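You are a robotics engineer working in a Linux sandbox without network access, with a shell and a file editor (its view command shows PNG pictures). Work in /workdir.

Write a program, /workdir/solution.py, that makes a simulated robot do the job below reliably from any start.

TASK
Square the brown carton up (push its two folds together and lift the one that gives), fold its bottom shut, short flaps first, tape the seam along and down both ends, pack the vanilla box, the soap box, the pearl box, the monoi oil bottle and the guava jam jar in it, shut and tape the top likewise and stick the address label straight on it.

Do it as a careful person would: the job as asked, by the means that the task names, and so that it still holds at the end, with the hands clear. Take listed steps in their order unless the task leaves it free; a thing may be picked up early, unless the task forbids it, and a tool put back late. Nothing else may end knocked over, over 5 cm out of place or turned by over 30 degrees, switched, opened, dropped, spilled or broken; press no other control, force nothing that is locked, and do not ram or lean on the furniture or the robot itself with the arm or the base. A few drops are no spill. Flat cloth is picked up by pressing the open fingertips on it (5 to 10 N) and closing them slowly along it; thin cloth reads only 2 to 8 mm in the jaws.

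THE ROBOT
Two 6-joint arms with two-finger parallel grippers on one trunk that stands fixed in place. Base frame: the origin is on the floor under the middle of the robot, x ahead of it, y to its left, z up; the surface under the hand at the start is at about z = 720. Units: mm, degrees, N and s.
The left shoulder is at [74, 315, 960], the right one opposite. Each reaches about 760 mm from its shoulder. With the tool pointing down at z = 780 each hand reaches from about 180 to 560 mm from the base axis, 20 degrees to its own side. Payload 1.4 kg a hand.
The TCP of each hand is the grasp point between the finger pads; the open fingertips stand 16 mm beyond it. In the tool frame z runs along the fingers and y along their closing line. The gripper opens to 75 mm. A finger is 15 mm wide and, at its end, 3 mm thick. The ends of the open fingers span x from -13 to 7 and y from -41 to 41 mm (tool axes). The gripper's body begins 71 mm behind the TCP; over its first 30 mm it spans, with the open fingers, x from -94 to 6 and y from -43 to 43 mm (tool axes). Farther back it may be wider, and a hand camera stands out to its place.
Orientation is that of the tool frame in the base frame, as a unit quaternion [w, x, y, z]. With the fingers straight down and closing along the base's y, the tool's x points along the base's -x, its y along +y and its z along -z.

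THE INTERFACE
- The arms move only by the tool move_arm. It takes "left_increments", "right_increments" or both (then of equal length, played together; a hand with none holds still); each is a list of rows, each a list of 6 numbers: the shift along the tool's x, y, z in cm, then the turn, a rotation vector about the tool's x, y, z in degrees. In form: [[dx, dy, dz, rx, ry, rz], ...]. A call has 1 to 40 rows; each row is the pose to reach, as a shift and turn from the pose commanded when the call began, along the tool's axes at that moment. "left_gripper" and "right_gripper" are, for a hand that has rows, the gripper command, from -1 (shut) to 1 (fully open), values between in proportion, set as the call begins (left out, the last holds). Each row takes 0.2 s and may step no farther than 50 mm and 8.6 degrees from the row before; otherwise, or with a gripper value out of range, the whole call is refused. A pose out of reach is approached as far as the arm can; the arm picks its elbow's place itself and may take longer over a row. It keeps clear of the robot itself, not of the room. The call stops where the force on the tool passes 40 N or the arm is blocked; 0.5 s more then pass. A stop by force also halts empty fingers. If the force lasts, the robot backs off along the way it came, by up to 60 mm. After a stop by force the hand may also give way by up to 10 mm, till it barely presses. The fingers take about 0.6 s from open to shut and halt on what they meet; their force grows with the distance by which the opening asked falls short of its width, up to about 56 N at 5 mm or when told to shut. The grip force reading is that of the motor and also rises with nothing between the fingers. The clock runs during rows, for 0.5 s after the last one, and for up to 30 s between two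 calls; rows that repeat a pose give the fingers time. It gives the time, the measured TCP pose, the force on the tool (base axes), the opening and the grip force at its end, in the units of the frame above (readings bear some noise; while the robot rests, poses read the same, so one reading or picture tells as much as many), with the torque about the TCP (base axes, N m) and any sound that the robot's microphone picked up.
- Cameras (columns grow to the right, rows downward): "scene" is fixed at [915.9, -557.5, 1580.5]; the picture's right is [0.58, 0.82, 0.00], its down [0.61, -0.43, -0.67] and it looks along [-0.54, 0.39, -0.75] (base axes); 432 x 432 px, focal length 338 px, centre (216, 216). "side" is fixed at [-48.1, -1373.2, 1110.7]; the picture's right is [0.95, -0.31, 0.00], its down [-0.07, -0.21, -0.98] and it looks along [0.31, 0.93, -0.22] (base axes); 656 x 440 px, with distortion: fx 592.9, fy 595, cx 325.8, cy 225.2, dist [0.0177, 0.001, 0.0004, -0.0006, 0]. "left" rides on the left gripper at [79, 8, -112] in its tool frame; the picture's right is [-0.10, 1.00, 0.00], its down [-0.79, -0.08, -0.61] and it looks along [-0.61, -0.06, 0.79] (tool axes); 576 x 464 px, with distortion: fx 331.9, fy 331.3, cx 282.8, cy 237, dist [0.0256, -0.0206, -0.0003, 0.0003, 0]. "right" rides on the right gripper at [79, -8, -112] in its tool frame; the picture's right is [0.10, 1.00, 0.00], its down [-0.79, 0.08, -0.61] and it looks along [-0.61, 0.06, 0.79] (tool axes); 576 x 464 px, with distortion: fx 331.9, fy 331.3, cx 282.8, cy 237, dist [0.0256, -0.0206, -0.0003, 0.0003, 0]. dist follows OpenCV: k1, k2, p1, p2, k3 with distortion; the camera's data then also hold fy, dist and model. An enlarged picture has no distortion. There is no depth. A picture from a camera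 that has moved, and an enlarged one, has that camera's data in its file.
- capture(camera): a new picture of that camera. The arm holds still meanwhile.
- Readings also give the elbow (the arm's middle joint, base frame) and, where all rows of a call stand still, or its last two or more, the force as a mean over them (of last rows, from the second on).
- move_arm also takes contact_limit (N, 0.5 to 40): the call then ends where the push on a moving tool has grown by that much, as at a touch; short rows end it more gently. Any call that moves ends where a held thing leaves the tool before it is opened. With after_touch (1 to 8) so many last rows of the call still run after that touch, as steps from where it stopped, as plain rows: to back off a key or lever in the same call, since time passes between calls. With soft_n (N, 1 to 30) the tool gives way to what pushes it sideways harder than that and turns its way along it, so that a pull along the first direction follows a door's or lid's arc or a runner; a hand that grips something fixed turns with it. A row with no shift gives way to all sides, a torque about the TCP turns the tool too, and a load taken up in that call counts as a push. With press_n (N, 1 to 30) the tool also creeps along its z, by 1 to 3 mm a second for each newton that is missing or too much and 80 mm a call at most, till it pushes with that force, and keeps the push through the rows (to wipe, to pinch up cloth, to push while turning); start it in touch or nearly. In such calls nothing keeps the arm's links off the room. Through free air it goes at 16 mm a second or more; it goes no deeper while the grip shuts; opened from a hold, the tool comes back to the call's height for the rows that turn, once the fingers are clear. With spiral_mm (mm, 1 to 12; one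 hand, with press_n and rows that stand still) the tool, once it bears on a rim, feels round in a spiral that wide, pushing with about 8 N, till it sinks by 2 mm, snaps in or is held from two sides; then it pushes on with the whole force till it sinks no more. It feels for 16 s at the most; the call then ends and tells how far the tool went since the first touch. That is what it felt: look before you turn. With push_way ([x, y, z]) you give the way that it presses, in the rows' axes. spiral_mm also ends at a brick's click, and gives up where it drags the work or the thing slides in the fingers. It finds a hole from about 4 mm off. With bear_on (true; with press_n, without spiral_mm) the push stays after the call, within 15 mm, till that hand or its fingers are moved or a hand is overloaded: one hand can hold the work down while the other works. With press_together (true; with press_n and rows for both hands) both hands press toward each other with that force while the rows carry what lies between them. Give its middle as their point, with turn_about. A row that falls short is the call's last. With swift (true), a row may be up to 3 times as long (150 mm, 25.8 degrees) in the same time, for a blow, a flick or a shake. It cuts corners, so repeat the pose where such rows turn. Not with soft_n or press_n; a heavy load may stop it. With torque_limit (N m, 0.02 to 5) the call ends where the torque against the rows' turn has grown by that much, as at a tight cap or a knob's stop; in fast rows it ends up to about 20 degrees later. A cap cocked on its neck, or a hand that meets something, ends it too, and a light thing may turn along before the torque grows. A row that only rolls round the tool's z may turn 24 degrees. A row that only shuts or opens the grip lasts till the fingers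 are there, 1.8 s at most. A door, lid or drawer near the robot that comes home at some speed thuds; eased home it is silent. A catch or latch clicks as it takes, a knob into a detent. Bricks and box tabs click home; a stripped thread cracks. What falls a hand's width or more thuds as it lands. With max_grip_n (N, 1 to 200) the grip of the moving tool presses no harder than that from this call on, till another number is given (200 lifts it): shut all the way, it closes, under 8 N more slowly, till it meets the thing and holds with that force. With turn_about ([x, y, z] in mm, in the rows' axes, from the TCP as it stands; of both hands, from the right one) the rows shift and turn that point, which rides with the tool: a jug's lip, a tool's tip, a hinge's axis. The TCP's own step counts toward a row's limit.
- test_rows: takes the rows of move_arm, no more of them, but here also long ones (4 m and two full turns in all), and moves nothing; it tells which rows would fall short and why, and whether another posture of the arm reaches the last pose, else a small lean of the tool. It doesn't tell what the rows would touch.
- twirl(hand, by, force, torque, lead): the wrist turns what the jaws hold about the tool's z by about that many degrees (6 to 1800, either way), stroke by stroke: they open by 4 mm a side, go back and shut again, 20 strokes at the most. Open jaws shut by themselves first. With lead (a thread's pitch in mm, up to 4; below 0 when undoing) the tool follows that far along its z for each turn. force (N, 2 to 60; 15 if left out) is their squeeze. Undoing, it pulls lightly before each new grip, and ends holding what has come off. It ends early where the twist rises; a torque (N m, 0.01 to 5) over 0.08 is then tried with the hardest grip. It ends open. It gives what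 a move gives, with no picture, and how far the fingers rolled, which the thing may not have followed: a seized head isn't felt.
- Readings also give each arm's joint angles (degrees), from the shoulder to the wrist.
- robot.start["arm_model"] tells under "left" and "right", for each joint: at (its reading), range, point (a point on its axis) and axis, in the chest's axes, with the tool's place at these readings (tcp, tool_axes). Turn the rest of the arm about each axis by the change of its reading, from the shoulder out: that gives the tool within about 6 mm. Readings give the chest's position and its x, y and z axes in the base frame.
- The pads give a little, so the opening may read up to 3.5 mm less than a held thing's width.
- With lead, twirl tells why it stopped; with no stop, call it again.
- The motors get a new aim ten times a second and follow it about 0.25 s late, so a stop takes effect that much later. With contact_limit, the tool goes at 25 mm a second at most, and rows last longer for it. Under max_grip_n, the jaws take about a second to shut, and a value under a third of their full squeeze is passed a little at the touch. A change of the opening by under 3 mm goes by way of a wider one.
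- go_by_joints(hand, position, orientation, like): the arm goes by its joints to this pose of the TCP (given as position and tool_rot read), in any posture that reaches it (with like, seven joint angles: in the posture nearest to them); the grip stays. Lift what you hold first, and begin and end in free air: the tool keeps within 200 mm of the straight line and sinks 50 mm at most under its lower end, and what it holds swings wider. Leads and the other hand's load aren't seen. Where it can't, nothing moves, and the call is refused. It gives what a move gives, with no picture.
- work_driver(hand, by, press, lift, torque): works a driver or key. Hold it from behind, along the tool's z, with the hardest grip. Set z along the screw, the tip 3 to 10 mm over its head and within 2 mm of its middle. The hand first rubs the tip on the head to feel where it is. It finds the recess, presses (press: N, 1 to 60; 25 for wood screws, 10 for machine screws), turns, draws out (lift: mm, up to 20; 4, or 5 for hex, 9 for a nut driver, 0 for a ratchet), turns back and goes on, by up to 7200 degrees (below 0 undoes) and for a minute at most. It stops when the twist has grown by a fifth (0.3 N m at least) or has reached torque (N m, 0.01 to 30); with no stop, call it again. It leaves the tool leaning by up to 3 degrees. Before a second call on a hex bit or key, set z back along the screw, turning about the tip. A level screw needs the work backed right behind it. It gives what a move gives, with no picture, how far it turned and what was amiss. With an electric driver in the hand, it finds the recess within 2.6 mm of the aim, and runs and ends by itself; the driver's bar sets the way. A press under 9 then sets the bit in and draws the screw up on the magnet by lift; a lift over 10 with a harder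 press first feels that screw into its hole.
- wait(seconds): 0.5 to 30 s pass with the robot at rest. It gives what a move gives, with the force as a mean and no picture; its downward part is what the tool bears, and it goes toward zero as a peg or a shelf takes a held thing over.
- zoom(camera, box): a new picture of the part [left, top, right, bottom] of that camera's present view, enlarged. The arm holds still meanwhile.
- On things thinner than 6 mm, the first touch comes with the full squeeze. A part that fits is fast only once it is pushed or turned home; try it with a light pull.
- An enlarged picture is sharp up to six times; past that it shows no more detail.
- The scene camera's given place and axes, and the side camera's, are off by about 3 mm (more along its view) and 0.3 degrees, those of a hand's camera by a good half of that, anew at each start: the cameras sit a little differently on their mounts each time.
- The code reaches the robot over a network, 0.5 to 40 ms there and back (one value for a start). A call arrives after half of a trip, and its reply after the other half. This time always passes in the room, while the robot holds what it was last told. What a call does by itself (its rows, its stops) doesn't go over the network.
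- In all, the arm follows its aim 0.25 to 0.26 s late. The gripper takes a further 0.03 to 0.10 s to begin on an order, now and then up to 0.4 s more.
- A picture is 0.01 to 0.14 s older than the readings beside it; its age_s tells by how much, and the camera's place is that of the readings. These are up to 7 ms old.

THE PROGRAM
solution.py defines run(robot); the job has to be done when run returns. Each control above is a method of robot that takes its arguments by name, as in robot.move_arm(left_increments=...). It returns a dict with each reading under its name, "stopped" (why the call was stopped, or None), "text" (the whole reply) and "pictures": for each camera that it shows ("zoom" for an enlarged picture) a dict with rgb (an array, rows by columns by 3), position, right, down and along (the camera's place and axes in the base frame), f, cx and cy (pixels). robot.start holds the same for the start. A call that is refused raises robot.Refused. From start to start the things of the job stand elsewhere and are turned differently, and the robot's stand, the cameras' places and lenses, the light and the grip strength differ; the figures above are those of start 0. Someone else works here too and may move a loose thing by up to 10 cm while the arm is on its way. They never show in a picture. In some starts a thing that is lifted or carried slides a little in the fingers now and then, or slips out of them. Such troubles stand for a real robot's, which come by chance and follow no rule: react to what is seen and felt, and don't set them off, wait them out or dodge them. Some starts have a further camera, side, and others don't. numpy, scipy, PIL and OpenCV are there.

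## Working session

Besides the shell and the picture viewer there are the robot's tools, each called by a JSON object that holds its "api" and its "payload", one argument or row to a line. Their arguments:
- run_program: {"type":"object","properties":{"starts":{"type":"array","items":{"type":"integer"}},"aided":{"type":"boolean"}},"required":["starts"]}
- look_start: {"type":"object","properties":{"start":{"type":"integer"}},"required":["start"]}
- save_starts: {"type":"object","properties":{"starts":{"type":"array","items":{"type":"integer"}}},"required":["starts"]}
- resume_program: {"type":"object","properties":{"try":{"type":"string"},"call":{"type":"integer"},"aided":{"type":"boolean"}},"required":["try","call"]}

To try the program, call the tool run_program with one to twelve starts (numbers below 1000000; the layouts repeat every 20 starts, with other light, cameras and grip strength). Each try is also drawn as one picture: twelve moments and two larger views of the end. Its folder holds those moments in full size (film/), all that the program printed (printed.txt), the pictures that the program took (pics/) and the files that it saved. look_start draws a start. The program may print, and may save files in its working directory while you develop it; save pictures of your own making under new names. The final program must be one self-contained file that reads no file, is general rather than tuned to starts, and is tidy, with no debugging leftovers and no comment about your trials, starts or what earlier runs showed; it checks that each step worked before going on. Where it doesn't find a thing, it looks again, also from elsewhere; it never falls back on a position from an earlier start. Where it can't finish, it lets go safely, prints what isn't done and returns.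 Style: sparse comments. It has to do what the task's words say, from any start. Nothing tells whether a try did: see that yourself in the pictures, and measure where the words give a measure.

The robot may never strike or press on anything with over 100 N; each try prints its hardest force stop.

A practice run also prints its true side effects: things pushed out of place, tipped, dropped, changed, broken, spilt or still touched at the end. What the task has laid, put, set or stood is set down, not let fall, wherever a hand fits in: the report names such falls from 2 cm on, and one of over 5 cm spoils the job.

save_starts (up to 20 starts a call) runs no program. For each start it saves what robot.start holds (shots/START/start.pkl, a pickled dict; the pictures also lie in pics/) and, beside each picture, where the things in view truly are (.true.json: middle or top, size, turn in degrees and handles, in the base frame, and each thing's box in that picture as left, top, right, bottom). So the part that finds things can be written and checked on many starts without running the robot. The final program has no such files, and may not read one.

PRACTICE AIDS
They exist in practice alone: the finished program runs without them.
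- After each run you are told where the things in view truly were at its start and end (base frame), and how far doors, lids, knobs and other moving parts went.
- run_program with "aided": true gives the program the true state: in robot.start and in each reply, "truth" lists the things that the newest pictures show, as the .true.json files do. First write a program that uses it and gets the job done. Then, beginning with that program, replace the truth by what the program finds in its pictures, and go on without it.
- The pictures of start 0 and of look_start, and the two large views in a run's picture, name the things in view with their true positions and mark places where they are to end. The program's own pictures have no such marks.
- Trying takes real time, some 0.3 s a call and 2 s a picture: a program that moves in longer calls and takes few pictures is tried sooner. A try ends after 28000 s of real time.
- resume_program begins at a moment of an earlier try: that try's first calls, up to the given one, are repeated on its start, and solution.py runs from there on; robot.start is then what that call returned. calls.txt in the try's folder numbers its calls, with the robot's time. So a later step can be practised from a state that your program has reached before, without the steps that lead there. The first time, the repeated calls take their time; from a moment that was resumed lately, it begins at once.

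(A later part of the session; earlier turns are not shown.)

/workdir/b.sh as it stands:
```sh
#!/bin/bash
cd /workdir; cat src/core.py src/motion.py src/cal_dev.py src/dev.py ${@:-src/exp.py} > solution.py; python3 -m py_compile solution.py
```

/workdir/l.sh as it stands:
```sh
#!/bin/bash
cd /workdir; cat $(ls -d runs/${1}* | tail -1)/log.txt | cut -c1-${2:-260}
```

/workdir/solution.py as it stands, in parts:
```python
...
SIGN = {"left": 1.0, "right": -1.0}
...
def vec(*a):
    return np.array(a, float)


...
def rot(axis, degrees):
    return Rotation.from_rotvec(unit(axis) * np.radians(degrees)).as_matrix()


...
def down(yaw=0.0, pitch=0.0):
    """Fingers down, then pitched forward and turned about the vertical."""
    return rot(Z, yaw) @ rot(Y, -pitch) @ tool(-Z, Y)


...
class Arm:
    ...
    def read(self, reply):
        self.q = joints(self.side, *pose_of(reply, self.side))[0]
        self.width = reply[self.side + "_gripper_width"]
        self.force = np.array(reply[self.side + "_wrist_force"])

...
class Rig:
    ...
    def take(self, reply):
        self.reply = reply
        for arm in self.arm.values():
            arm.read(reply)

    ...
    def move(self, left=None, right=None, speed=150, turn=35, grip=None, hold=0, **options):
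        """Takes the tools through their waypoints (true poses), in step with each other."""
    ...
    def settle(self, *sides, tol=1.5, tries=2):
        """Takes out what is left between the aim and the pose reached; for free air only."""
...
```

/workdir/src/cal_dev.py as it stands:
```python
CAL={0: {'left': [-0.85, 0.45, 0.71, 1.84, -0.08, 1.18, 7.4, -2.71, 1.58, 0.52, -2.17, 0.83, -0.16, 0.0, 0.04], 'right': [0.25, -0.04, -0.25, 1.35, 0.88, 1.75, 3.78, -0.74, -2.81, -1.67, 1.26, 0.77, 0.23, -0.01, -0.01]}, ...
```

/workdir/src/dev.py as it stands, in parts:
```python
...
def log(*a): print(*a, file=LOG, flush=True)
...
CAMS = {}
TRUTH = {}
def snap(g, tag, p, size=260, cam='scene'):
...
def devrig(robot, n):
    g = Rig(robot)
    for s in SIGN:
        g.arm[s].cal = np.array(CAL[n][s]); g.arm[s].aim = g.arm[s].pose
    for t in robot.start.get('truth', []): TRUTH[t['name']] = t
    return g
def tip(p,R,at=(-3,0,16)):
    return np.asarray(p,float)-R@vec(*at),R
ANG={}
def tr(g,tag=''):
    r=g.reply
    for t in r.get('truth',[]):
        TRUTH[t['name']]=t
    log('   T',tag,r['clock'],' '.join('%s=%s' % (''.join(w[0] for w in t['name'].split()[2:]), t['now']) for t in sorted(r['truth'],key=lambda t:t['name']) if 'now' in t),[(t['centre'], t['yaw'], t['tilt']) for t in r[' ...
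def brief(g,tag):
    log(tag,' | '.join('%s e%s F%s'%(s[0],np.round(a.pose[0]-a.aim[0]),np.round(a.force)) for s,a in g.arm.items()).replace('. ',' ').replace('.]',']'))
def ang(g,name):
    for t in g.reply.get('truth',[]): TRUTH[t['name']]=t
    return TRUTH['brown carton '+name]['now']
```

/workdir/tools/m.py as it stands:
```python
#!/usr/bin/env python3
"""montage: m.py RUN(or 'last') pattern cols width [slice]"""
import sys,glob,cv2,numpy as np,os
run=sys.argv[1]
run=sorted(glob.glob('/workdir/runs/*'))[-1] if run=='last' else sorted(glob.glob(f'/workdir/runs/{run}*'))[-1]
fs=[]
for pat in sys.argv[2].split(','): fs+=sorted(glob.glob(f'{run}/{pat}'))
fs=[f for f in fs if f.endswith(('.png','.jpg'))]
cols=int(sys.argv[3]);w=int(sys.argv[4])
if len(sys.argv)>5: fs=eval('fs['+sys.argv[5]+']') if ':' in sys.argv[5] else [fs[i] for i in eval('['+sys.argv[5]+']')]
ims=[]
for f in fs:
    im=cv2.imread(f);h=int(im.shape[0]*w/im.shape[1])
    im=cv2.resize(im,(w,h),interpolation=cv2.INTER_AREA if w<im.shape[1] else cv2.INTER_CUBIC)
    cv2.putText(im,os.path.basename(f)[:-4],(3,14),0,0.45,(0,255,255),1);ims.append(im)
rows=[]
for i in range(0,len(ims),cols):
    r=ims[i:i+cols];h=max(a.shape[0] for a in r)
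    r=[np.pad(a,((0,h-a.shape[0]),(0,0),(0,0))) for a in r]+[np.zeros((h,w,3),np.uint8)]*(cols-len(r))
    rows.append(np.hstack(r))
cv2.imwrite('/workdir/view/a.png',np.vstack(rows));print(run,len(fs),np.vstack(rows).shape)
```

```bash
cd /workdir; ./l.sh | sed -E 's/ (b.f|f.f|l.f|r.f|rw|bw)=[-0-9.]+//g' | awk '/^   T/{print prev, $0; prev=""; next}{if(prev!="")print prev; prev=$0}'; tools/m.py last 's*.jpg' 3 500
```

```text
F6 l e[-1 -3 -0] F[-1  6  2] | r e[-2  4 -1] F[-1 -6  2]    T  8.8 lw=2.0 [([405.0, 38.0, 723.0], -90.0, 1)]
F10 l e[-1 -4 -0] F[-1  8  1] | r e[-2  5 -1] F[-2 -9  1]    T  9.7 lw=2.0 [([405.0, 38.0, 723.0], -90.0, 1)]
F10 l e[-1 -4 -0] F[-2 10  0] | r e[-2  6 -4] F[  0 -10  -1]    T  10.9 lw=2.0 [([406.0, 38.0, 726.0], -90.0, 1)]
F14 l e[-1 -5 -0] F[-1 12  0] | r e[-1  7 -2] F[  0 -12  -1]    T  11.8 lw=5.9 [([406.0, 38.0, 723.0], -90.0, 0)]
th12 l e[-1 -5 -1] F[-0 13 -1] | r e[-2  6 -7] F[ -1 -13   0]    T  12.9 lw=10.3 [([406.0, 38.0, 722.0], -90.0, 0)]
th20 l e[-1 -4 -1] F[-0 10  1] | r e[-2  3 -9] F[ -0 -10   0]    T  14.3 lw=16.7 [([405.0, 38.0, 722.0], -90.0, 0)]
th30 l e[-1 -3 -2] F[1 8 1] | r e[ -3  -1 -10] F[-1 -8  1]    T  15.6 lw=25.8 [([405.0, 38.0, 722.0], -90.0, 0)]
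th45 l e[-2 -3 -2] F[1 5 1] | r e[ -1 -12 -13] F[-2 -7  3]    T  17.4 lw=37.4 [([406.0, 38.0, 722.0], -90.0, 0)]
th60 l e[-2 -1 -2] F[-2  4  1] | r e[ -0 -25 -15] F[-1 -8  4]    T  19.1 lw=47.9 [([406.0, 38.0, 722.0], -90.0, 0)]
th75 l e[-1  0 -2] F[0 4 3] | r e[ -1 -23  -3] F[-1 -7  9]    T  20.7 lw=64.5 [([406.0, 38.0, 722.0], -90.0, 0)]
th88 l e[-1  1 -2] F[-1  2  2] | r e[-0 -5  9] F[-2 -3 10]    T  22.2 lw=84.7 [([406.0, 38.0, 723.0], -90.0, 0)]
   truth 88 lw=84.7 [([406.0, 38.0, 723.0], -90.0, 0)]
th88 l e[-6  2 -9] F[ 2  0 -3] | r e[-0 -2 10] F[-2 -2  5]    T  23.2 lw=85.5 [([404.0, 39.0, 723.0], -89.0, 1)]
th88 l e[-4 22 -9] F[-1  6  2] | r e[ 2 -3  6] F[ 1 -2  6]    T  25.0 lw=76.4 [([406.0, 12.0, 722.0], -89.0, 0)]
th88 l e[-3 22 -8] F[-2  6  0] | r e[ 3 -4  5] F[-2 -2  6]    T  26.7 lw=76.5 [([407.0, -39.0, 722.0], -89.0, 0)]
th88 l e[-3 21 -9] F[-2  8  1] | r e[ 3 -7  4] F[-2 -3 10]    T  27.7 lw=75.3 [([407.0, -39.0, 722.0], -89.0, 0)]
    T left gone 30.2 lw=75.1 [([407.0, -39.0, 722.0], -89.0, 0)]
th100 l e[-1  1 -1] F[ 1 -1 -1] | r e[ 3 -5 11] F[ 3 -4 12]    T  31.8 lw=87.4 [([407.0, -38.0, 722.0], -89.0, 0)]
th110 l e[-1  0 -1] F[2 1 0] | r e[ 2  2 15] F[-2  0 11]    T  33.1 lw=99.3 [([407.0, -38.0, 722.0], -89.0, 0)]
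   truth top lw=99.3 [([407.0, -38.0, 722.0], -89.0, 0)]
th90 l e[-1  1 -1] F[-1 -0 -1] | r e[2 3 9] F[-3 -0  3]    T  35.1 lw=80.8 [([407.0, -38.0, 722.0], -89.0, 0)]
th70 l e[-0  1 -1] F[ 0 -0 -1] | r e[ 2  0 -2] F[-3  1 -1]    T  37.0 [([407.0, -26.0, 722.0], -89.0, 0)]
    T free 38.8 lw=34.5 [([407.0, -26.0, 722.0], -89.0, 0)]
th44 l e[-0  1 -0] F[-0  0 -0] | r e[ -4  17 -10] F[-0  0 -1]    T  43.3 [([407.0, -21.0, 722.0], -90.0, 0)]
th59 l e[-0  1 -0] F[-0 -1 -0] | r e[ -1   5 -14] F[-0  1 -1]    T  45.0 [([407.0, -21.0, 722.0], -90.0, 0)]
th74 l e[-0  1 -0] F[-1 -0 -0] | r e[ -0  -4 -20] F[ 1  0 -0]    T  46.5 lw=27.1 [([407.0, -21.0, 722.0], -90.0, 0)]
th89 l e[ 0  1 -0] F[ 0 -1 -1] | r e[ -3 -11 -27] F[ 2 -1  0]    T  48.1 lw=27.1 [([407.0, -21.0, 722.0], -90.0, 0)]
th100 l e[0 1 0] F[1 0 0] | r e[ -2 -12 -24] F[-1 -0 -1]    T  49.0 lw=27.1 [([407.0, -21.0, 722.0], -90.0, 0)]
th110 l e[0 1 0] F[-1 -1 -1] | r e[ -1 -17 -22] F[-2  0  1]    T  50.3 lw=27.1 [([407.0, -21.0, 722.0], -90.0, 0)]
th120 l e[0 1 0] F[ 0 -0 -0] | r e[ -4 -21 -21] F[-4 -1 -0]    T  51.7 lw=27.1 [([407.0, -21.0, 722.0], -90.0, 0)]
th130 l e[0 1 0] F[ 0 -1 -0] | r e[ -6 -24 -20] F[-2 -1 -0]    T  53.0 lw=27.1 [([407.0, -21.0, 722.0], -90.0, 0)]
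   truth top lw=27.1 [([407.0, -21.0, 722.0], -90.0, 0)]
th110 l e[0 1 0] F[1 1 0] | r e[ 0 -3 -8] F[ 2  0 -1]    T  55.0 lw=27.1 [([407.0, -21.0, 722.0], -90.0, 0)]
th90 l e[0 1 0] F[ 1 -0  0] | r e[ 1 -1 -4] F[-2  1  0]    T  57.0 lw=27.1 [([407.0, -21.0, 722.0], -90.0, 0)]
th70 l e[0 1 0] F[ 0 -1 -1] | r e[ 2 -0 -1] F[-3  2 -0]    T  58.9 [([407.0, -21.0, 722.0], -90.0, 0)]
    T free 63.3 lw=27.1 [([407.0, -21.0, 722.0], -90.0, 0)]
th37 l e[1 1 1] F[ 0  1 -0] | r e[-4 22 -7] F[-2 -1 -2]    T  67.6 lw=29.5 [([408.0, 30.0, 722.0], -91.0, 0)]
th52 l e[1 1 1] F[-1 -0  0] | r e[ -1  10 -12] F[-1 -0 -1]    T  69.3 lw=29.5 [([408.0, 30.0, 722.0], -91.0, 0)]
th67 l e[1 1 1] F[0 0 0] | r e[ -1   0 -18] F[ 1 -0 -1]    T  70.9 lw=29.5 [([408.0, 30.0, 722.0], -91.0, 0)]
th82 l e[1 1 1] F[ 0  0 -1] | r e[ -4  -9 -24] F[ 1 -0 -0]    T  72.4 lw=29.5 [([408.0, 30.0, 722.0], -91.0, 0)]
th97 l e[1 1 1] F[ 0 -1 -0] | r e[ -6 -15 -27] F[-0 -1 -1]    T  74.1 lw=29.5 [([408.0, 30.0, 722.0], -91.0, 0)]
th100 l e[1 1 1] F[ 0  0 -2] | r e[ -1 -14 -22] F[-1  0 -1]    T  75.7 lw=29.5 [([408.0, 30.0, 722.0], -91.0, 0)]
th110 l e[1 1 1] F[ 0 -1 -1] | r e[ -1 -17 -21] F[-2 -1 -1]    T  77.0 lw=29.5 [([408.0, 30.0, 722.0], -91.0, 0)]
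th120 l e[1 1 1] F[ 0 -0 -0] | r e[ -4 -21 -21] F[-2 -0  0]    T  78.3 lw=29.5 [([408.0, 30.0, 722.0], -91.0, 0)]
th130 l e[1 1 2] F[ 0  0 -0] | r e[ -5 -24 -21] F[-2 -2 -1]    T  79.7 lw=29.5 [([408.0, 30.0, 722.0], -91.0, 0)]
th140 l e[1 1 2] F[ 0 -0 -1] | r e[ -6 -28 -20] F[-2 -1  1]    T  81.0 lw=27.9 [([408.0, 31.0, 722.0], -91.0, 0)]
th150 l e[1 1 2] F[ 0 -0 -0] | r e[ -6 -32 -18] F[ 0 -0  1]    T  82.3 lw=19.5 [([408.0, 36.0, 722.0], -92.0, 0)]
   truth top lw=19.5 [([408.0, 36.0, 722.0], -92.0, 0)]
th130 l e[1 1 2] F[ 0  0 -1] | r e[-0 -4 -7] F[-1 -0 -1]    T  84.3 lw=19.5 [([408.0, 36.0, 722.0], -92.0, 0)]
th110 l e[1 1 2] F[ 0 -0 -1] | r e[-0 -3 -7] F[2 1 0]    T  86.2 lw=19.5 [([408.0, 36.0, 722.0], -92.0, 0)]
th90 l e[1 1 2] F[1 0 0] | r e[ 4 -1 -3] F[-2  0  0]    T  88.2 lw=19.5 [([408.0, 36.0, 722.0], -92.0, 0)]
th70 l e[1 1 2] F[ 0 -0 -0] | r e[ 3  1 -1] F[-2  1 -1]    T  90.1 lw=19.5 [([408.0, 36.0, 722.0], -92.0, 0)]
    T free 94.9 lw=19.5 [([408.0, 36.0, 722.0], -92.0, 0)]
th29 l e[1 1 2] F[-0  0  0] | r e[-2 23 -4] F[-1 -1 -1]    T  100.7 lw=28.3 [([416.0, 64.0, 722.0], -92.0, 0)]
th44 l e[1 2 2] F[0 0 0] | r e[-2 15 -7] F[-1  0 -1]    T  102.4 lw=33.0 [([416.0, 68.0, 722.0], -92.0, 0)]
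th59 l e[1 2 2] F[ 0  0 -0] | r e[ -2   5 -14] F[-1 -0 -1]    T  104.1 lw=32.8 [([416.0, 68.0, 722.0], -92.0, 0)]
th74 l e[1 2 2] F[ 0  1 -0] | r e[ -2  -4 -21] F[ 0 -0 -2]    T  105.7 lw=32.8 [([416.0, 68.0, 722.0], -92.0, 0)]
th89 l e[1 2 2] F[0 0 0] | r e[ -0 -12 -23] F[-0  0  1]    T  107.2 lw=32.8 [([416.0, 68.0, 722.0], -92.0, 0)]
/workdir/runs/013_start0 5 (1000, 1500, 3)
```

View /workdir/view/a.png

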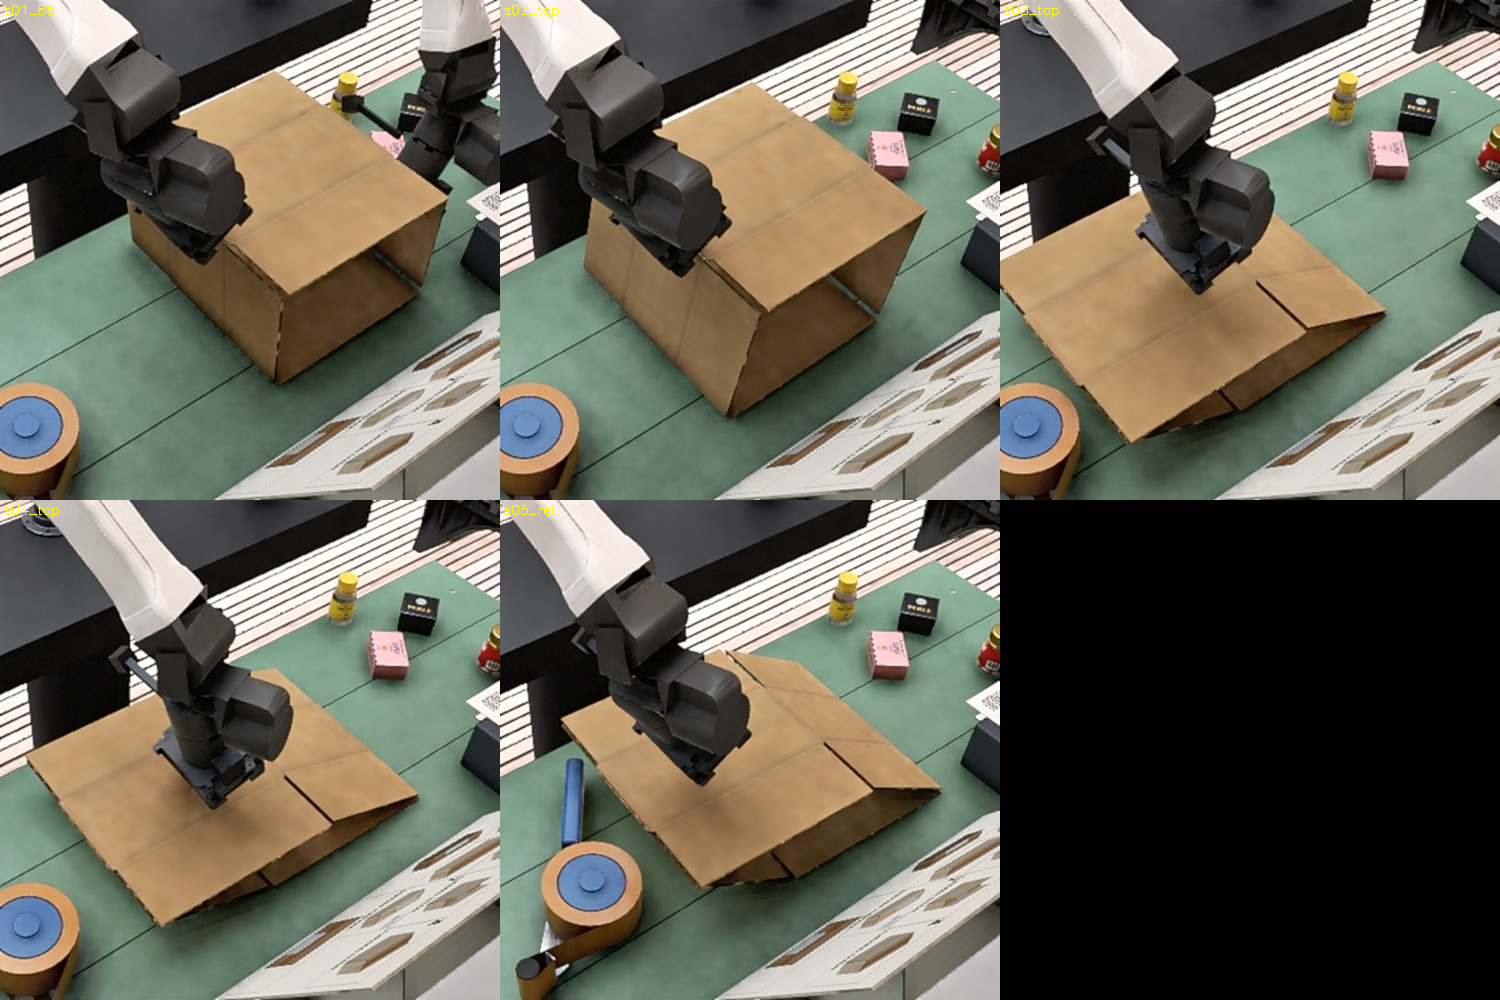

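```bash
cd /workdir; head -5 runs/013_start0/calls.txt | cut -c1-200; sed -n 20,26p runs/013_start0/calls.txt | cut -c1-100
cat >> src/dev.py <<'E'
class Counted:
    def __init__(self, robot, n=0): self.r, self.n = robot, n
    def __getattr__(self, k):
        a = getattr(self.r, k)
        if k in ('start', 'Refused'): return a
        def f(*x, **kw):
            self.n += 1
            return a(*x, **kw)
        return f
def mark(g, name, **extra):
    pickle.dump(dict(n=g.robot.n, arms={s: a.__dict__ for s, a in g.arm.items()}, truth=TRUTH, cams=CAMS, extra=extra), open('ck_%s.pkl' % name, 'wb'))
    log('MARK', name, 'call', g.robot.n); print('MARK', name, 'call', g.robot.n)
def resume(robot, run, name):
    d = pickle.load(open('/workdir/runs/%s/ck_%s.pkl' % (run, name), 'rb'))
    g = Rig(Counted(robot, d['n']))
    for s in SIGN: g.arm[s].__dict__.update(d['arms'][s])
    g.take(robot.start); TRUTH.update(d['truth']); CAMS.update(d['cams'])
    return g, d['extra']
E
sed -i 's/    g = Rig(robot)$/    g = Rig(Counted(robot))/' src/dev.py
cat > l.sh <<'E'
#!/bin/bash
# l.sh [runprefix] [width]: log with truth lines joined to the line before
cd /workdir; cat $(ls -d runs/${1}* | tail -1)/log.txt | awk '/^   T/{print prev, substr($0,5); prev=""; next}{if(prev!="")print prev; prev=$0}END{print prev}' | cut -c1-${2:-260}
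E
python3 - <<'E'
s=open('/workdir/src/dev.py').read()
a=s.index("def tr(g,tag"); b=s.index("def brief")
s=s[:a]+'''def tr(g,tag='',all=False):
    r=g.reply; out=[]
    for t in sorted(r.get('truth',[]),key=lambda t:t['name']):
        n=''.join(w[0] for w in t['name'].split()[2:])
        if 'now' in t and n not in('rw','bw') and (all or n=='lw' or abs(t['now']-ANG.get(n,0))>0.6):
            out.append('%s=%.0f'%(n,t['now'])); ANG[n]=t['now']
        TRUTH[t['name']]=t
    log('   T',tag,'t%.0f'%r['clock'],' '.join(out),*['C%d,%d,%d y%d t%d'%(*t['centre'], t['yaw'], t['tilt']) for t in r.get('truth',[]) if t['name'] == 'brown carton'])
'''+s[b:]
open('/workdir/src/dev.py','w').write(s)
E
cat > src/sq.py <<'E'
c=vec(405,35,720);W=24;T=vec(-3,0,16);ll=30
def L(y,z,lean): return tip(c+vec(0,y,z),rot(X,-lean)@down(0,0))
def V(th,lam,sh=0,dy=0,dz=0):
    t,l=np.radians([th,lam])
    ky,kz=-120-170*np.cos(t),7+170*np.sin(t)
    ny=ky+min(W/np.cos(l),-3.5*np.sin(t)+W*np.sin(l)/np.tan(t)+W*np.cos(l))
    return tip(c+vec(0,ny+sh+dy,kz+dz),rot(X,lam)@down(0,0),(-3,W/2,16))
def go(g,th,P,sh=0,left=True,zl=1,lam=None,H=0):
    t=np.radians(th)
    f=vec(0,np.cos(t),-np.sin(t))*P+H*vec(0,np.sin(t),np.cos(t))
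    g.right.push=(f,T); g.left.push=(vec(0,-max(f[1],0),-1 if zl<2 else 0),T) if left else None
    g.move(left=L(124+sh,zl,ll) if left else None,right=V(th,lam or np.interp(th,[15,70,90,135],[10,35,40,25]),sh),speed=60,hold=1);brief(g,'th%d'%th);tr(g)
def square(g):
    g.move(left=L(133,150,ll),right=V(2,10,0,-8,150),grip={'left':0,'right':W})
    g.move(left=L(135,20,ll),right=V(2,10,0,-8,20));g.settle('left','right')
    g.move(left=L(133,2,ll),right=V(2,10,0,-8,-1),speed=40)
    g.move(left=L(124,1,ll),right=V(2,10,0,0,-1),speed=40)
    for F,z in [(10,-1),(10,12),(14,12),(18,12),(22,12)]:
        g.left.push=(vec(0,-F,-1),T);g.right.push=(vec(0,F,0),T)
        g.move(left=L(124,1,ll),right=V(2,10,0,0,z),speed=40,hold=1)
        if ang(g,'left wall')>3: break
    for th,P in [(12,14),(25,11),(45,8),(65,7),(88,5)]: go(g,th,P,H=2)
    go(g,88,2,0,zl=15,H=1);go(g,88,2,-120,zl=15,H=0)
    go(g,88,7,-120,zl=15,H=2)
    g.left.push=None
    g.move(left=[L(50,30,ll),L(180,250,20)]);tr(g,'left gone')
E
cat > src/exp.py <<'E'
def run(robot):
    g=devrig(robot,0)
    square(g); mark(g,'sq')
    sh=TRUTH['brown carton']['centre'][1]-35-3
    for th in range(100,161,15): go(g,th,np.interp(th,[100,130],[6,2]),sh,False,H=2)
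    snap(g,'top',c+vec(0,-50,60),300)
    g.take(robot.wait(seconds=3));tr(g)
    for th in range(145,29,-15): go(g,th,2 if th>70 else 0,sh,False)
    snap(g,'rel',c+vec(0,-50,60),300)
E
./b.sh src/sq.py src/exp.py
```

```text
1 3.5 s move_arm
2 5.1 s move_arm
3 5.8 s move_arm
4 6.9 s move_arm
5 7.9 s move_arm
20 26.7 s move_arm
21 27.7 s move_arm
22 30.2 s move_arm
23 31.8 s move_arm
24 33.1 s move_arm
25 33.1 s zoom
26 35.1 s move_arm
```

{"api": "run_program", "payload": {
  "starts": [0],
  "aided": true
}}

```text
start 0: the program ran to its end; ended at 50 s after 33 calls; force stops 0; side effects: gift carton back is still touched; picture: runs/014_start0/film.png
truly, at the start (base frame, mm): brown carton middle [405.0, 35.0, 722.0], turned -90.0 degrees; vanilla box middle [488.0, -574.0, 733.0], turned 179.0 degrees; brown carton inside top [355.0, 35.0, 808.0], turned -90.0 degrees; soap box middle [349.0, 301.0, 734.0], turned -39.0 degrees; pearl box middle [313.0, 402.0, 737.0], turned 36.0 degrees; monoi oil bottle middle [242.0, 315.0, 759.0], turned 64.0 degrees; guava jam jar middle [444.0, 419.0, 753.0], turned -56.0 degrees; address label middle [565.0, 295.0, 795.0], turned -90.0 degrees; brown carton back bottom flap middle [306.0, -135.0, 732.0], turned to 0.0 degrees (shut 90.0, open 0.0); brown carton front bottom flap middle [306.0, 35.0, 722.0], turned to 0.0 degrees (shut 90.0, open 0.0); brown carton right bottom flap middle [310.0, -170.0, 725.0], turned to -0.0 degrees (shut 90.0, open 0.0); brown carton left bottom flap middle [310.0, 70.0, 729.0], turned to 0.0 degrees (shut 90.0, open 0.0); brown carton back wall middle [405.0, -135.0, 732.0], turned to 178.0 degrees (shut 90.0, open 0.0); brown carton right wall middle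 [405.0, -170.0, 725.0], turned to 2.0 degrees (shut 90.0, open 0.0); brown carton left wall middle [405.0, 70.0, 729.0], turned to 2.0 degrees (shut 90.0, open 0.0); brown carton back top flap middle [504.0, -135.0, 732.0], turned to 0.0 degrees (shut 90.0, open 0.0)
truly, at the end (base frame, mm): brown carton middle [412.0, -58.0, 722.0], turned -92.0 degrees; vanilla box middle [488.0, -574.0, 733.0], turned 179.0 degrees; brown carton inside top [363.0, -56.0, 808.0], turned -92.0 degrees; soap box middle [349.0, 301.0, 734.0], turned -39.0 degrees; pearl box middle [313.0, 402.0, 737.0], turned 36.0 degrees; monoi oil bottle middle [242.0, 315.0, 759.0], turned 64.0 degrees; guava jam jar middle [444.0, 419.0, 753.0], turned -56.0 degrees; address label middle [565.0, 295.0, 795.0], turned -90.0 degrees; brown carton right wall middle [405.0, -244.0, 778.0], turned to 41.1 degrees (shut 90.0, open 0.0); brown carton back wall middle [407.0, -186.0, 837.0], turned to 138.9 degrees (shut 90.0, open 0.0); blue tape gun middle [424.0, -371.0, 749.0], turned 10.0 degrees; brown carton right top flap middle [499.0, -247.0, 778.0], turned to -0.0 degrees (shut 90.0, open 0.0); brown carton right bottom flap middle [310.0, -239.0, 778.0], turned to -0.0 degrees (shut 90.0, open 0.0); brown carton back top flap middle [506.0, -190.0, 837.0], turned to 0.0 degrees (shut 90.0, open 0.0); brown carton back bottom flap middle [308.0, -182.0, 837.0], turned to 0.0 degrees (shut 90.0, open 0.0); brown carton front top flap middle [511.0, -63.0, 722.0], turned to 0.1 degrees (shut 90.0, open 0.0)
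truly, parts that move: brown carton back bottom flap turns from 90 (shut) to 0 (open) degrees: 0 at the start, 0 to 0 on the way, 0 at the end; brown carton front bottom flap turns from 90 (shut) to 0 (open) degrees: 0 at the start, 0 to 0 on the way, 0 at the end; brown carton right bottom flap turns from 90 (shut) to 0 (open) degrees: -0 at the start, -0 to -0 on the way, -0 at the end; brown carton left bottom flap turns from 90 (shut) to 0 (open) degrees: 0 at the start, 0 to 0 on the way, 0 at the end; brown carton back wall turns from 90 (shut) to 0 (open) degrees: 178 at the start, 45 to 178 on the way, 138.9 at the end; brown carton right wall turns from 90 (shut) to 0 (open) degrees: 2 at the start, 2 to 135.1 on the way, 41.1 at the end; brown carton left wall turns from 90 (shut) to 0 (open) degrees: 2 at the start, 2 to 135.1 on the way, 135.1 at the end; brown carton back top flap turns from 90 (shut) to 0 (open) degrees: 0 at the start, 0 to 0 on the way, 0 at the end
MARK sq call 17
```

```bash
cd /workdir; ./l.sh; tools/m.py last 's*.jpg' 3 400
```

```text
th12 l e[-1 -5  1] F[-0 14  1] | r e[ 1  6 -4] F[ -1 -13  -1]   t12 lw=11 C406,37,722 y-90 t0
th25 l e[-1 -5  1] F[-0 10  1] | r e[ 0  2 -6] F[ -1 -10   1]   t14 lw=23 C406,37,722 y-90 t0
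th45 l e[-1 -3  0] F[1 7 2] | r e[ 1 -6 -5] F[-0 -7  3]   t16 lw=41 C407,37,722 y-90 t0
th65 l e[-1 -1 -1] F[1 6 2] | r e[  1 -12  -1] F[ 1 -8  8]   t17 lw=59 C407,37,722 y-90 t0
th88 l e[-1  1 -2] F[1 2 1] | r e[ 1  2 10] F[ 0 -2  7]   t19 lw=87 C407,39,722 y-90 t0
th88 l e[-6  2 -8] F[ 2  2 -3] | r e[ 2  3 11] F[ 0 -1  2]   t20 lw=88 C404,39,726 y-88 t2
th88 l e[-3 17 -9] F[-2  5 -0] | r e[ 4 -4  7] F[-1 -2  5]   t23 lw=79 C406,-64,724 y-89 t1
th88 l e[-2 16 -9] F[-1  6 -1] | r e[ 4 -4  6] F[ 1 -3 10]   t24 lw=79 C407,-64,724 y-89 t1
  left gone t27 lw=78 C407,-64,722 y-89 t0
MARK sq call 17
th100 l e[ 1  0 -1] F[-1  0 -1] | r e[2 6 9] F[2 0 8]   t28 lw=99 C407,-64,722 y-89 t0
th115 l e[ 1  0 -0] F[ 0 -0 -1] | r e[1 9 9] F[-2  1  6]   t30 lw=115 C407,-64,722 y-89 t0
th130 l e[ 1  0 -0] F[-0 -1 -1] | r e[ 4 12  9] F[-1  0  3]   t32 lw=130 C407,-64,722 y-89 t0
th145 l e[ 1  0 -1] F[-0  0 -1] | r e[ 4 -3 29] F[-4 -6 15]   t33 lw=135 C407,-68,722 y-89 t0
th160 l e[ 1  0 -1] F[1 0 0] | r e[  3 -10  62] F[ -2 -11  30]   t34 lw=135 C407,-67,722 y-89 t0
   truth top rw=135.1 bw=45.0 rbf=-0.0 rtf=-0.0 bbf=0.0 btf=0.0 fbf=0.0 ftf=0.1 [([407.0, -67.0, 722.0], -89.0, 0)]   t38  C407,-67,722 y-89 t0
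th145 l e[ 1  1 -0] F[ 1 -1 -0] | r e[ 4 -1 29] F[-3 -2  9]   t40  C407,-66,722 y-89 t0
th130 l e[ 1  1 -0] F[ 1  0 -1] | r e[2 6 0] F[2 2 1]   t41  C406,-81,722 y-90 t0
th115 l e[1 1 0] F[ 1 -1 -0] | r e[ 2  2 -1] F[2 1 2]   t43  C406,-93,722 y-90 t0
th100 l e[1 1 0] F[-0  0 -0] | r e[1 6 3] F[1 1 3]   t44  C406,-93,722 y-90 t0
th85 l e[1 1 0] F[ 0  0 -0] | r e[ 3  6 10] F[-2  1  5]   t46  C406,-93,722 y-90 t0
th70 l e[1 1 0] F[ 1  0 -0] | r e[ 2  9 18] F[-2  0  6]   t47  C406,-93,722 y-90 t0
th55 l e[1 1 0] F[ 1 -0  0] | r e[ 3 -5 20] F[ 1 -3  6]   t49  C406,-93,722 y-90 t0
th40 l e[1 1 0] F[ 1 -1 -0] | r e[0 1 2] F[-2  0  2]   t50  C412,-58,722 y-92 t0
   truth rel rw=41.1 bw=138.9 rtf=-0.0 rbf=-0.0 btf=0.0 bbf=0.0 ftf=0.1 [([412.0, -58.0, 722.0], -92.0, 0)]
/workdir/runs/014_start0 2 (400, 1200, 3)
```

```bash
cd /workdir; python3 - <<'E'
s=open('/workdir/src/dev.py').read()
s=s.replace("""        if 'now' in t and n not in('rw','bw') and (all or n=='lw' or abs(t['now']-ANG.get(n,0))>0.6):""","""        if n in('lw','rw','bw'): ANG['w']=180-t['now'] if n=='bw' else t['now']
        elif 'now' in t and (all or abs(t['now']-ANG.get(n,0))>0.6):""").replace("""'t%.0f'%r['clock'],""","""'t%.0f w=%.0f'%(r['clock'],ANG.get('w',0)),""")
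open('/workdir/src/dev.py','w').write(s)
E
sed -i "s/if ang(g,'left wall')>3: break/tr(g)\n        if ANG['w']>3: break/" src/sq.py
cat > src/exp.py <<'E'
def run(robot):
    g,_=resume(robot,'014_start0','sq')
    sh=-102
    for top in (115,133):
        for th in (100,top): go(g,th,np.interp(th,[100,130],[6,2]),sh,False,H=2)
        g.right.push=None
        th=top
        while 1:
            th-=10
            g.move(right=V(th,30,sh,0,6),speed=60);brief(g,th);tr(g)
            if ANG['w']>th+12 or th<45: break
        g.take(robot.wait(seconds=3));tr(g)
        th=ANG['w'];sh=TRUTH['brown carton']['centre'][1]-35-3
        g.move(right=[V(th,30,sh,-10,10),V(th,30,sh,0,0)],speed=60)
        for a in range(int(th)+10,100,20): go(g,a,9,sh,False,H=1)
    snap(g,'rel',c+vec(0,-50,60),300)
E
./b.sh src/sq.py src/exp.py
```

```text
(no output)
```

{"api": "resume_program", "payload": {
  "try": "014_start0",
  "call": 17,
  "aided": true
}}

```text
start 0: the program ran to its end; ended at 75 s after 33 calls; force stops 0; side effects: gift carton right is still touched; picture: runs/015_start0/film.png
truly, at the start (base frame, mm): brown carton middle [405.0, 35.0, 722.0], turned -90.0 degrees; vanilla box middle [488.0, -574.0, 733.0], turned 179.0 degrees; brown carton inside top [355.0, 35.0, 808.0], turned -90.0 degrees; soap box middle [349.0, 301.0, 734.0], turned -39.0 degrees; pearl box middle [313.0, 402.0, 737.0], turned 36.0 degrees; monoi oil bottle middle [242.0, 315.0, 759.0], turned 64.0 degrees; guava jam jar middle [444.0, 419.0, 753.0], turned -56.0 degrees; address label middle [565.0, 295.0, 795.0], turned -90.0 degrees; brown carton back bottom flap middle [306.0, -135.0, 732.0], turned to 0.0 degrees (shut 90.0, open 0.0); brown carton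 front bottom flap middle [306.0, 35.0, 722.0], turned to 0.0 degrees (shut 90.0, open 0.0); brown carton right bottom flap middle [310.0, -170.0, 725.0], turned to -0.0 degrees (shut 90.0, open 0.0); brown carton left bottom flap middle [310.0, 70.0, 729.0], turned to 0.0 degrees (shut 90.0, open 0.0); brown carton back wall middle [405.0, -135.0, 732.0], turned to 178.0 degrees (shut 90.0, open 0.0); brown carton right wall middle [405.0, -170.0, 725.0], turned to 2.0 degrees (shut 90.0, open 0.0); brown carton left wall middle [405.0, 70.0, 729.0], turned to 2.0 degrees (shut 90.0, open 0.0); brown carton back top flap middle [504.0, -135.0, 732.0], turned to 0.0 degrees (shut 90.0, open 0.0)
truly, at the end (base frame, mm): brown carton middle [403.0, 126.0, 722.0], turned -93.0 degrees; vanilla box middle [488.0, -574.0, 733.0], turned 179.0 degrees; brown carton inside top [353.0, 129.0, 808.0], turned -93.0 degrees; soap box middle [349.0, 301.0, 734.0], turned -39.0 degrees; pearl box middle [313.0, 402.0, 737.0], turned 36.0 degrees; monoi oil bottle middle [242.0, 315.0, 759.0], turned 64.0 degrees; guava jam jar middle [444.0, 419.0, 753.0], turned -56.0 degrees; address label middle [565.0, 295.0, 795.0], turned -90.0 degrees; brown carton right wall middle [396.0, 8.0, 809.0], turned to 92.0 degrees (shut 90.0, open 0.0); brown carton back wall middle [403.0, 132.0, 895.0], turned to 88.0 degrees (shut 90.0, open 0.0); brown carton right top flap middle [491.0, 2.0, 808.0], turned to -0.0 degrees (shut 90.0, open 0.0); brown carton right bottom flap middle [301.0, 13.0, 808.0], turned to -0.0 degrees (shut 90.0, open 0.0); brown carton back top flap middle [502.0, 126.0, 895.0], turned to 0.0 degrees (shut 90.0, open 0.0); brown carton back bottom flap middle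 [305.0, 138.0, 895.0], turned to 0.0 degrees (shut 90.0, open 0.0); brown carton left wall middle [410.0, 251.0, 809.0], turned to 92.0 degrees (shut 90.0, open 0.0); brown carton left bottom flap middle [316.0, 256.0, 809.0], turned to 0.0 degrees (shut 90.0, open 0.0)
truly, parts that move: brown carton back bottom flap turns from 90 (shut) to 0 (open) degrees: 0 at the start, 0 to 0 on the way, 0 at the end; brown carton front bottom flap turns from 90 (shut) to 0 (open) degrees: 0 at the start, 0 to 0 on the way, 0 at the end; brown carton right bottom flap turns from 90 (shut) to 0 (open) degrees: -0 at the start, -0 to -0 on the way, -0 at the end; brown carton left bottom flap turns from 90 (shut) to 0 (open) degrees: 0 at the start, 0 to 0 on the way, 0 at the end; brown carton back wall turns from 90 (shut) to 0 (open) degrees: 178 at the start, 64.7 to 178 on the way, 88 at the end; brown carton right wall turns from 90 (shut) to 0 (open) degrees: 2 at the start, 2 to 115.3 on the way, 92 at the end; brown carton left wall turns from 90 (shut) to 0 (open) degrees: 2 at the start, 2 to 115.3 on the way, 92 at the end; brown carton back top flap turns from 90 (shut) to 0 (open) degrees: 0 at the start, 0 to 0 on the way, 0 at the end
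```

```bash
cd /workdir; ./l.sh
```

```text
th100 l e[ 0  0 -1] F[ 1 -0  0] | r e[2 5 9] F[-1  1  8]   t28 w=99  C405,-64,722 y-89 t0
th115 l e[ 0  0 -1] F[ 0  0 -2] | r e[ 2 10  8] F[-0  1  6]   t30 w=115  C405,-64,722 y-89 t0
105 l e[ 0  0 -1] F[ 1 -0  0] | r e[3 5 3] F[-1  1  1]   t31 w=104  C405,-64,722 y-89 t0
95 l e[ 0  0 -1] F[ 0  1 -1] | r e[4 2 2] F[-1  0  1]   t32 w=94  C405,-64,722 y-89 t0
85 l e[ 0  0 -1] F[ 1  1 -0] | r e[3 2 2] F[-1  0 -1]   t33 w=84  C405,-64,722 y-89 t0
75 l e[ 0  0 -1] F[ 1  1 -1] | r e[3 1 3] F[-2 -0  0]   t34 w=74  C405,-64,722 y-89 t0
65 l e[ 0  0 -1] F[-0  0  0] | r e[4 2 3] F[-1 -0  0]   t36 w=66  C405,-64,722 y-89 t0
55 l e[ 0  0 -1] F[-0 -1 -1] | r e[ 3 -1  1] F[0 0 2]   t37 w=55  C405,-62,722 y-89 t0
45 l e[ 0  0 -1] F[-0 -0 -1] | r e[ 0 -1 -2] F[ 1 -0  1]   t38 w=43  C405,-57,722 y-90 t0
35 l e[ 0  0 -1] F[-0 -1 -1] | r e[-1  0  1] F[-1  1  1]   t39 w=38  C405,-57,722 y-90 t0
   t42 w=38  C405,-57,722 y-90 t0
th47 l e[ 1  1 -0] F[ 0 -0 -1] | r e[-4 21 -9] F[ 1  0 -1]   t45 w=43  C404,-26,722 y-91 t0
th67 l e[ 1  1 -0] F[ 0 -0 -0] | r e[ -2   3 -20] F[-0 -1 -1]   t47 w=52  C404,-17,722 y-91 t0
th87 l e[1 1 0] F[-0 -0 -1] | r e[ -2 -12 -30] F[ 3 -1 -0]   t48 w=55  C402,11,722 y-91 t0
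th100 l e[1 1 0] F[ 1 -1  0] | r e[ -4  -9 -23] F[ 2  0 -0]   t50 w=58  C401,42,722 y-91 t0
th133 l e[1 1 0] F[-0 -1 -1] | r e[  0 -18  14] F[-4 -9 11]   t52 w=55 ltf=3 C406,120,722 y-91 t0
123 l e[1 1 0] F[ 1 -0 -1] | r e[-6 -2 -6] F[ 4  0 -1]   t53 w=54 ltf=2 C403,123,722 y-93 t0
113 l e[1 1 0] F[ 1 -1 -1] | r e[ 1  1 -4] F[ 3  1 -1]   t54 w=46  C404,123,722 y-93 t0
103 l e[1 1 0] F[ 1 -0 -1] | r e[ 2  0 -4] F[-0  1 -1]   t56 w=46  C404,123,722 y-93 t0
93 l e[1 1 0] F[ 1  0 -1] | r e[ 1 -0 -5] F[-0  0 -2]   t57 w=46  C404,123,722 y-93 t0
83 l e[1 1 0] F[ 0 -1 -1] | r e[ 3  1 -3] F[ 0  1 -1]   t58 w=46  C404,123,722 y-93 t0
73 l e[1 1 0] F[ 1  0 -1] | r e[2 1 0] F[2 1 0]   t59 w=46  C404,123,722 y-93 t0
63 l e[1 1 1] F[ 0 -0  0] | r e[ 1  0 -2] F[ 0  0 -1]   t60 w=46  C404,123,722 y-93 t0
53 l e[1 1 1] F[ 1 -0 -1] | r e[ 1  0 -2] F[-1  1  1]   t61 w=46  C404,123,722 y-93 t0
43 l e[1 1 1] F[-0  0  1] | r e[ 1  1 -0] F[-1 -0  0]   t62 w=46  C404,123,722 y-93 t0
   t66 w=46  C404,123,722 y-93 t0
th55 l e[1 1 1] F[ 0  0 -1] | r e[ 0 -5 -1] F[-2 -6  6]   t71 w=52  C403,125,722 y-93 t0
th75 l e[1 1 1] F[ 1 -1 -1] | r e[ 1 -7  3] F[-2 -6 10]   t73 w=70 ltf=4 C403,126,722 y-93 t0
th95 l e[1 1 2] F[ 0 -1 -0] | r e[ 5  1 10] F[-2 -3 12]   t74 w=92 ltf=7 C403,126,722 y-93 t0
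   truth rel rw=92.0 bw=88.0 rtf=-0.0 rbf=-0.0 btf=0.0 bbf=0.0 lw=92.0 lbf=0.0 [([403.0, 126.0, 722.0], -93.0, 0)]
```

```bash
cd /workdir; cat > src/exp.py <<'E'
def run(robot):
    g,_=resume(robot,'014_start0','sq')
    sh=-102
    for hold in (0,20):
        for th in (100,118,135): go(g,th,np.interp(th,[100,130],[6,3]),sh,False,H=2)
        if hold: g.take(robot.wait(seconds=hold));tr(g)
        g.right.push=None
        for th in (125,110,100,90):
            g.move(right=V(th,30,sh,0,12),speed=60);brief(g,th);tr(g)
        for dy in (15,30,45,60,80):
            g.move(right=V(90,30,sh,-dy,10-dy*0.1),speed=60);brief(g,dy);tr(g)
        g.take(robot.wait(seconds=3));tr(g)
        th=ANG['w'];sh=TRUTH['brown carton']['centre'][1]-35-3
        g.move(right=[V(th,30,sh,-20,12),V(th,30,sh,0,6)],speed=60)
        for a in range(int(th)+5,100,10): go(g,a,7,sh,False,H=1)
        if hold==0: mark(g,'set')
    snap(g,'rel',c+vec(0,-50,60),300)
E
./b.sh src/sq.py src/exp.py
```

```text
(no output)
```

{"api": "resume_program", "payload": {
  "try": "014_start0",
  "call": 17,
  "aided": true
}}

```text
start 0: the program ran to its end; ended at 92 s after 35 calls; force stops 0; side effects: gift carton back is still touched; picture: runs/016_start0/film.png
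truly, at the start (base frame, mm): brown carton middle [405.0, 35.0, 722.0], turned -90.0 degrees; vanilla box middle [488.0, -574.0, 733.0], turned 179.0 degrees; brown carton inside top [355.0, 35.0, 808.0], turned -90.0 degrees; soap box middle [349.0, 301.0, 734.0], turned -39.0 degrees; pearl box middle [313.0, 402.0, 737.0], turned 36.0 degrees; monoi oil bottle middle [242.0, 315.0, 759.0], turned 64.0 degrees; guava jam jar middle [444.0, 419.0, 753.0], turned -56.0 degrees; address label middle [565.0, 295.0, 795.0], turned -90.0 degrees; brown carton back bottom flap middle [306.0, -135.0, 732.0], turned to 0.0 degrees (shut 90.0, open 0.0); brown carton front bottom flap middle [306.0, 35.0, 722.0], turned to 0.0 degrees (shut 90.0, open 0.0); brown carton right bottom flap middle [310.0, -170.0, 725.0], turned to -0.0 degrees (shut 90.0, open 0.0); brown carton left bottom flap middle [310.0, 70.0, 729.0], turned to 0.0 degrees (shut 90.0, open 0.0); brown carton back wall middle [405.0, -135.0, 732.0], turned to 178.0 degrees (shut 90.0, open 0.0); brown carton right wall middle [405.0, -170.0, 725.0], turned to 2.0 degrees (shut 90.0, open 0.0); brown carton left wall middle [405.0, 70.0, 729.0], turned to 2.0 degrees (shut 90.0, open 0.0); brown carton back top flap middle [504.0, -135.0, 732.0], turned to 0.0 degrees (shut 90.0, open 0.0)
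truly, at the end (base frame, mm): brown carton middle [408.0, -80.0, 722.0], turned -90.0 degrees; vanilla box middle [488.0, -574.0, 733.0], turned 179.0 degrees; soap box middle [349.0, 301.0, 734.0], turned -39.0 degrees; pearl box middle [313.0, 402.0, 737.0], turned 36.0 degrees; monoi oil bottle middle [242.0, 315.0, 759.0], turned 64.0 degrees; guava jam jar middle [444.0, 419.0, 753.0], turned -56.0 degrees; address label middle [565.0, 295.0, 795.0], turned -90.0 degrees; brown carton right wall middle [407.0, -190.0, 808.0], turned to 98.2 degrees (shut 90.0, open 0.0); brown carton right bottom flap middle [312.0, -189.0, 808.0], turned to 0.0 degrees (shut 90.0, open 0.0); brown carton back wall middle [408.0, -56.0, 894.0], turned to 81.8 degrees (shut 90.0, open 0.0); brown carton right top flap middle [502.0, -190.0, 808.0], turned to 0.0 degrees (shut 90.0, open 0.0); brown carton back bottom flap middle [309.0, -55.0, 894.0], turned to 0.0 degrees (shut 90.0, open 0.0); brown carton back top flap middle [507.0, -56.0, 894.0], turned to 0.0 degrees (shut 90.0, open 0.0); brown carton front bottom flap middle [309.0, -79.0, 722.0], turned to 0.0 degrees (shut 90.0, open 0.0); brown carton front top flap middle [507.0, -80.0, 722.0], turned to 0.0 degrees (shut 90.0, open 0.0); blue tape gun middle [424.0, -371.0, 749.0], turned 10.0 degrees
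truly, parts that move: brown carton back bottom flap turns from 90 (shut) to 0 (open) degrees: 0 at the start, 0 to 0 on the way, 0 at the end; brown carton front bottom flap turns from 90 (shut) to 0 (open) degrees: 0 at the start, 0 to 0 on the way, 0 at the end; brown carton right bottom flap turns from 90 (shut) to 0 (open) degrees: -0 at the start, -0 to -0 on the way, 0 at the end; brown carton left bottom flap turns from 90 (shut) to 0 (open) degrees: 0 at the start, 0 to 0 on the way, -0 at the end; brown carton back wall turns from 90 (shut) to 0 (open) degrees: 178 at the start, 45 to 178 on the way, 81.8 at the end; brown carton right wall turns from 90 (shut) to 0 (open) degrees: 2 at the start, 2 to 135 on the way, 98.2 at the end; brown carton left wall turns from 90 (shut) to 0 (open) degrees: 2 at the start, 2 to 135 on the way, 93.4 at the end; brown carton back top flap turns from 90 (shut) to 0 (open) degrees: 0 at the start, 0 to 0 on the way, 0 at the end
MARK set call 33
```

```bash
cd /workdir; ./l.sh | sed 's/l e[^|]*|//'
```

```text
th100  r e[ 2  3 10] F[0 0 8]   t28 w=98  C405,-64,722 y-89 t0
th118  r e[3 9 9] F[1 2 6]   t30 w=118  C405,-64,722 y-89 t0
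th135  r e[3 4 8] F[-3  0  6]   t32 w=135  C407,-74,722 y-90 t0
125  r e[ 1  2 -0] F[2 1 1]   t33 w=124  C407,-74,722 y-90 t0
110  r e[ 2  1 -2] F[ 0  0 -0]   t35 w=111  C407,-74,722 y-90 t0
100  r e[ 1 -0 -3] F[-0  0 -1]   t36 w=101  C407,-74,722 y-90 t0
90  r e[ 3  0 -2] F[ 4  0 -0]   t37 w=92  C407,-74,722 y-90 t0
15  r e[3 2 2] F[ 0 -0  3]   t38 w=87  C407,-74,722 y-90 t0
30  r e[4 1 3] F[-1  1 -0]   t39 w=82  C407,-74,722 y-90 t0
45  r e[3 1 1] F[-3  1 -0]   t40 w=76  C407,-74,722 y-90 t0
60  r e[ 2 -0  0] F[-3  0 -2]   t41 w=73  C407,-74,722 y-90 t0
80  r e[3 1 1] F[-2  1 -1]   t42 w=73  C407,-74,722 y-90 t0
   t45 w=73  C407,-74,722 y-90 t0
th77  r e[ 1  1 -2] F[ 0 -0  6]   t47 w=76  C407,-74,722 y-90 t0
th87  r e[ 0 -2 -3] F[ 2 -2  6]   t49 w=85  C407,-74,722 y-90 t0
th97  r e[ 0  0 -3] F[ 3 -1  6]   t50 w=96  C407,-74,722 y-90 t0
MARK set call 33
  ! 51.3 ['stopped in row 2 (right hand): the held thing left the tool; the commanded pose is now the measured one']
th100  r e[0 0 0] F[ 1 -0 -1]   t51 w=100  C407,-73,722 y-90 t0
th118  r e[ 0  2 -2] F[-1  1  6]   t53 w=118  C407,-73,722 y-90 t0
th135  r e[-0 -3 -2] F[-2 -2  5]   t55 w=135  C408,-80,722 y-90 t0
   t75 w=135  C408,-80,722 y-90 t0
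125  r e[-1 -4 -8] F[ 2  0 -0]   t76 w=123  C408,-80,722 y-90 t0
110  r e[-1 -2 -7] F[-1  0  0]   t78 w=109  C408,-80,722 y-90 t0
100  r e[-1 -0 -4] F[ 2 -0 -1]   t79 w=100  C408,-80,722 y-90 t0
90  r e[-0 -2 -4] F[-1 -0 -0]   t80 w=94  C408,-80,722 y-90 t0
15  r e[ 2 -2 -1] F[ 0 -0 -0]   t81 w=93  C408,-80,722 y-90 t0
30  r e[ 1 -1 -2] F[-4 -0 -0]   t82 w=93  C408,-80,722 y-90 t0
45  r e[ 1 -1 -1] F[-2  1 -0]   t83 w=93  C408,-80,722 y-90 t0
60  r e[ 1 -1 -1] F[-2 -0 -1]   t84 w=93  C408,-80,722 y-90 t0
80  r e[ 1 -1 -1] F[-3  1 -1]   t85 w=93  C408,-80,722 y-90 t0
   t88 w=93  C408,-80,722 y-90 t0
th98  r e[-1 -1 -3] F[0 1 8]   t92 w=98  C408,-80,722 y-90 t0
   truth rel rw=98.2 rbf=0.0 bw=81.8 rtf=0.0 bbf=0.0 btf=0.0 fbf=0.0 ftf=0.0 [([408.0, -80.0, 722.0], -90.0, 0)]
```

```bash
cd /workdir
ls runs/00[3-8]*/ view pics | head -60
```

```text
pics:

runs/003_start0/:
calls.txt
film.png
printed.txt
solution.py

runs/004_start0/:
calls.txt
film.png
printed.txt
solution.py

runs/004_start1/:
calls.txt
film.png
printed.txt
solution.py

runs/004_start5/:
calls.txt
film.png
printed.txt
solution.py

runs/005_start0/:
calls.txt
film.png
log.txt
printed.txt
solution.py

runs/006_start0/:
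calls.txt
film.png
log.txt
printed.txt
solution.py
true.pkl

runs/006_start1/:
calls.txt
film.png
log.txt
printed.txt
solution.py
true.pkl

runs/006_start5/:
calls.txt
film.png
log.txt
printed.txt
solution.py
true.pkl

runs/007_start19/:
calls.txt
film.png
```

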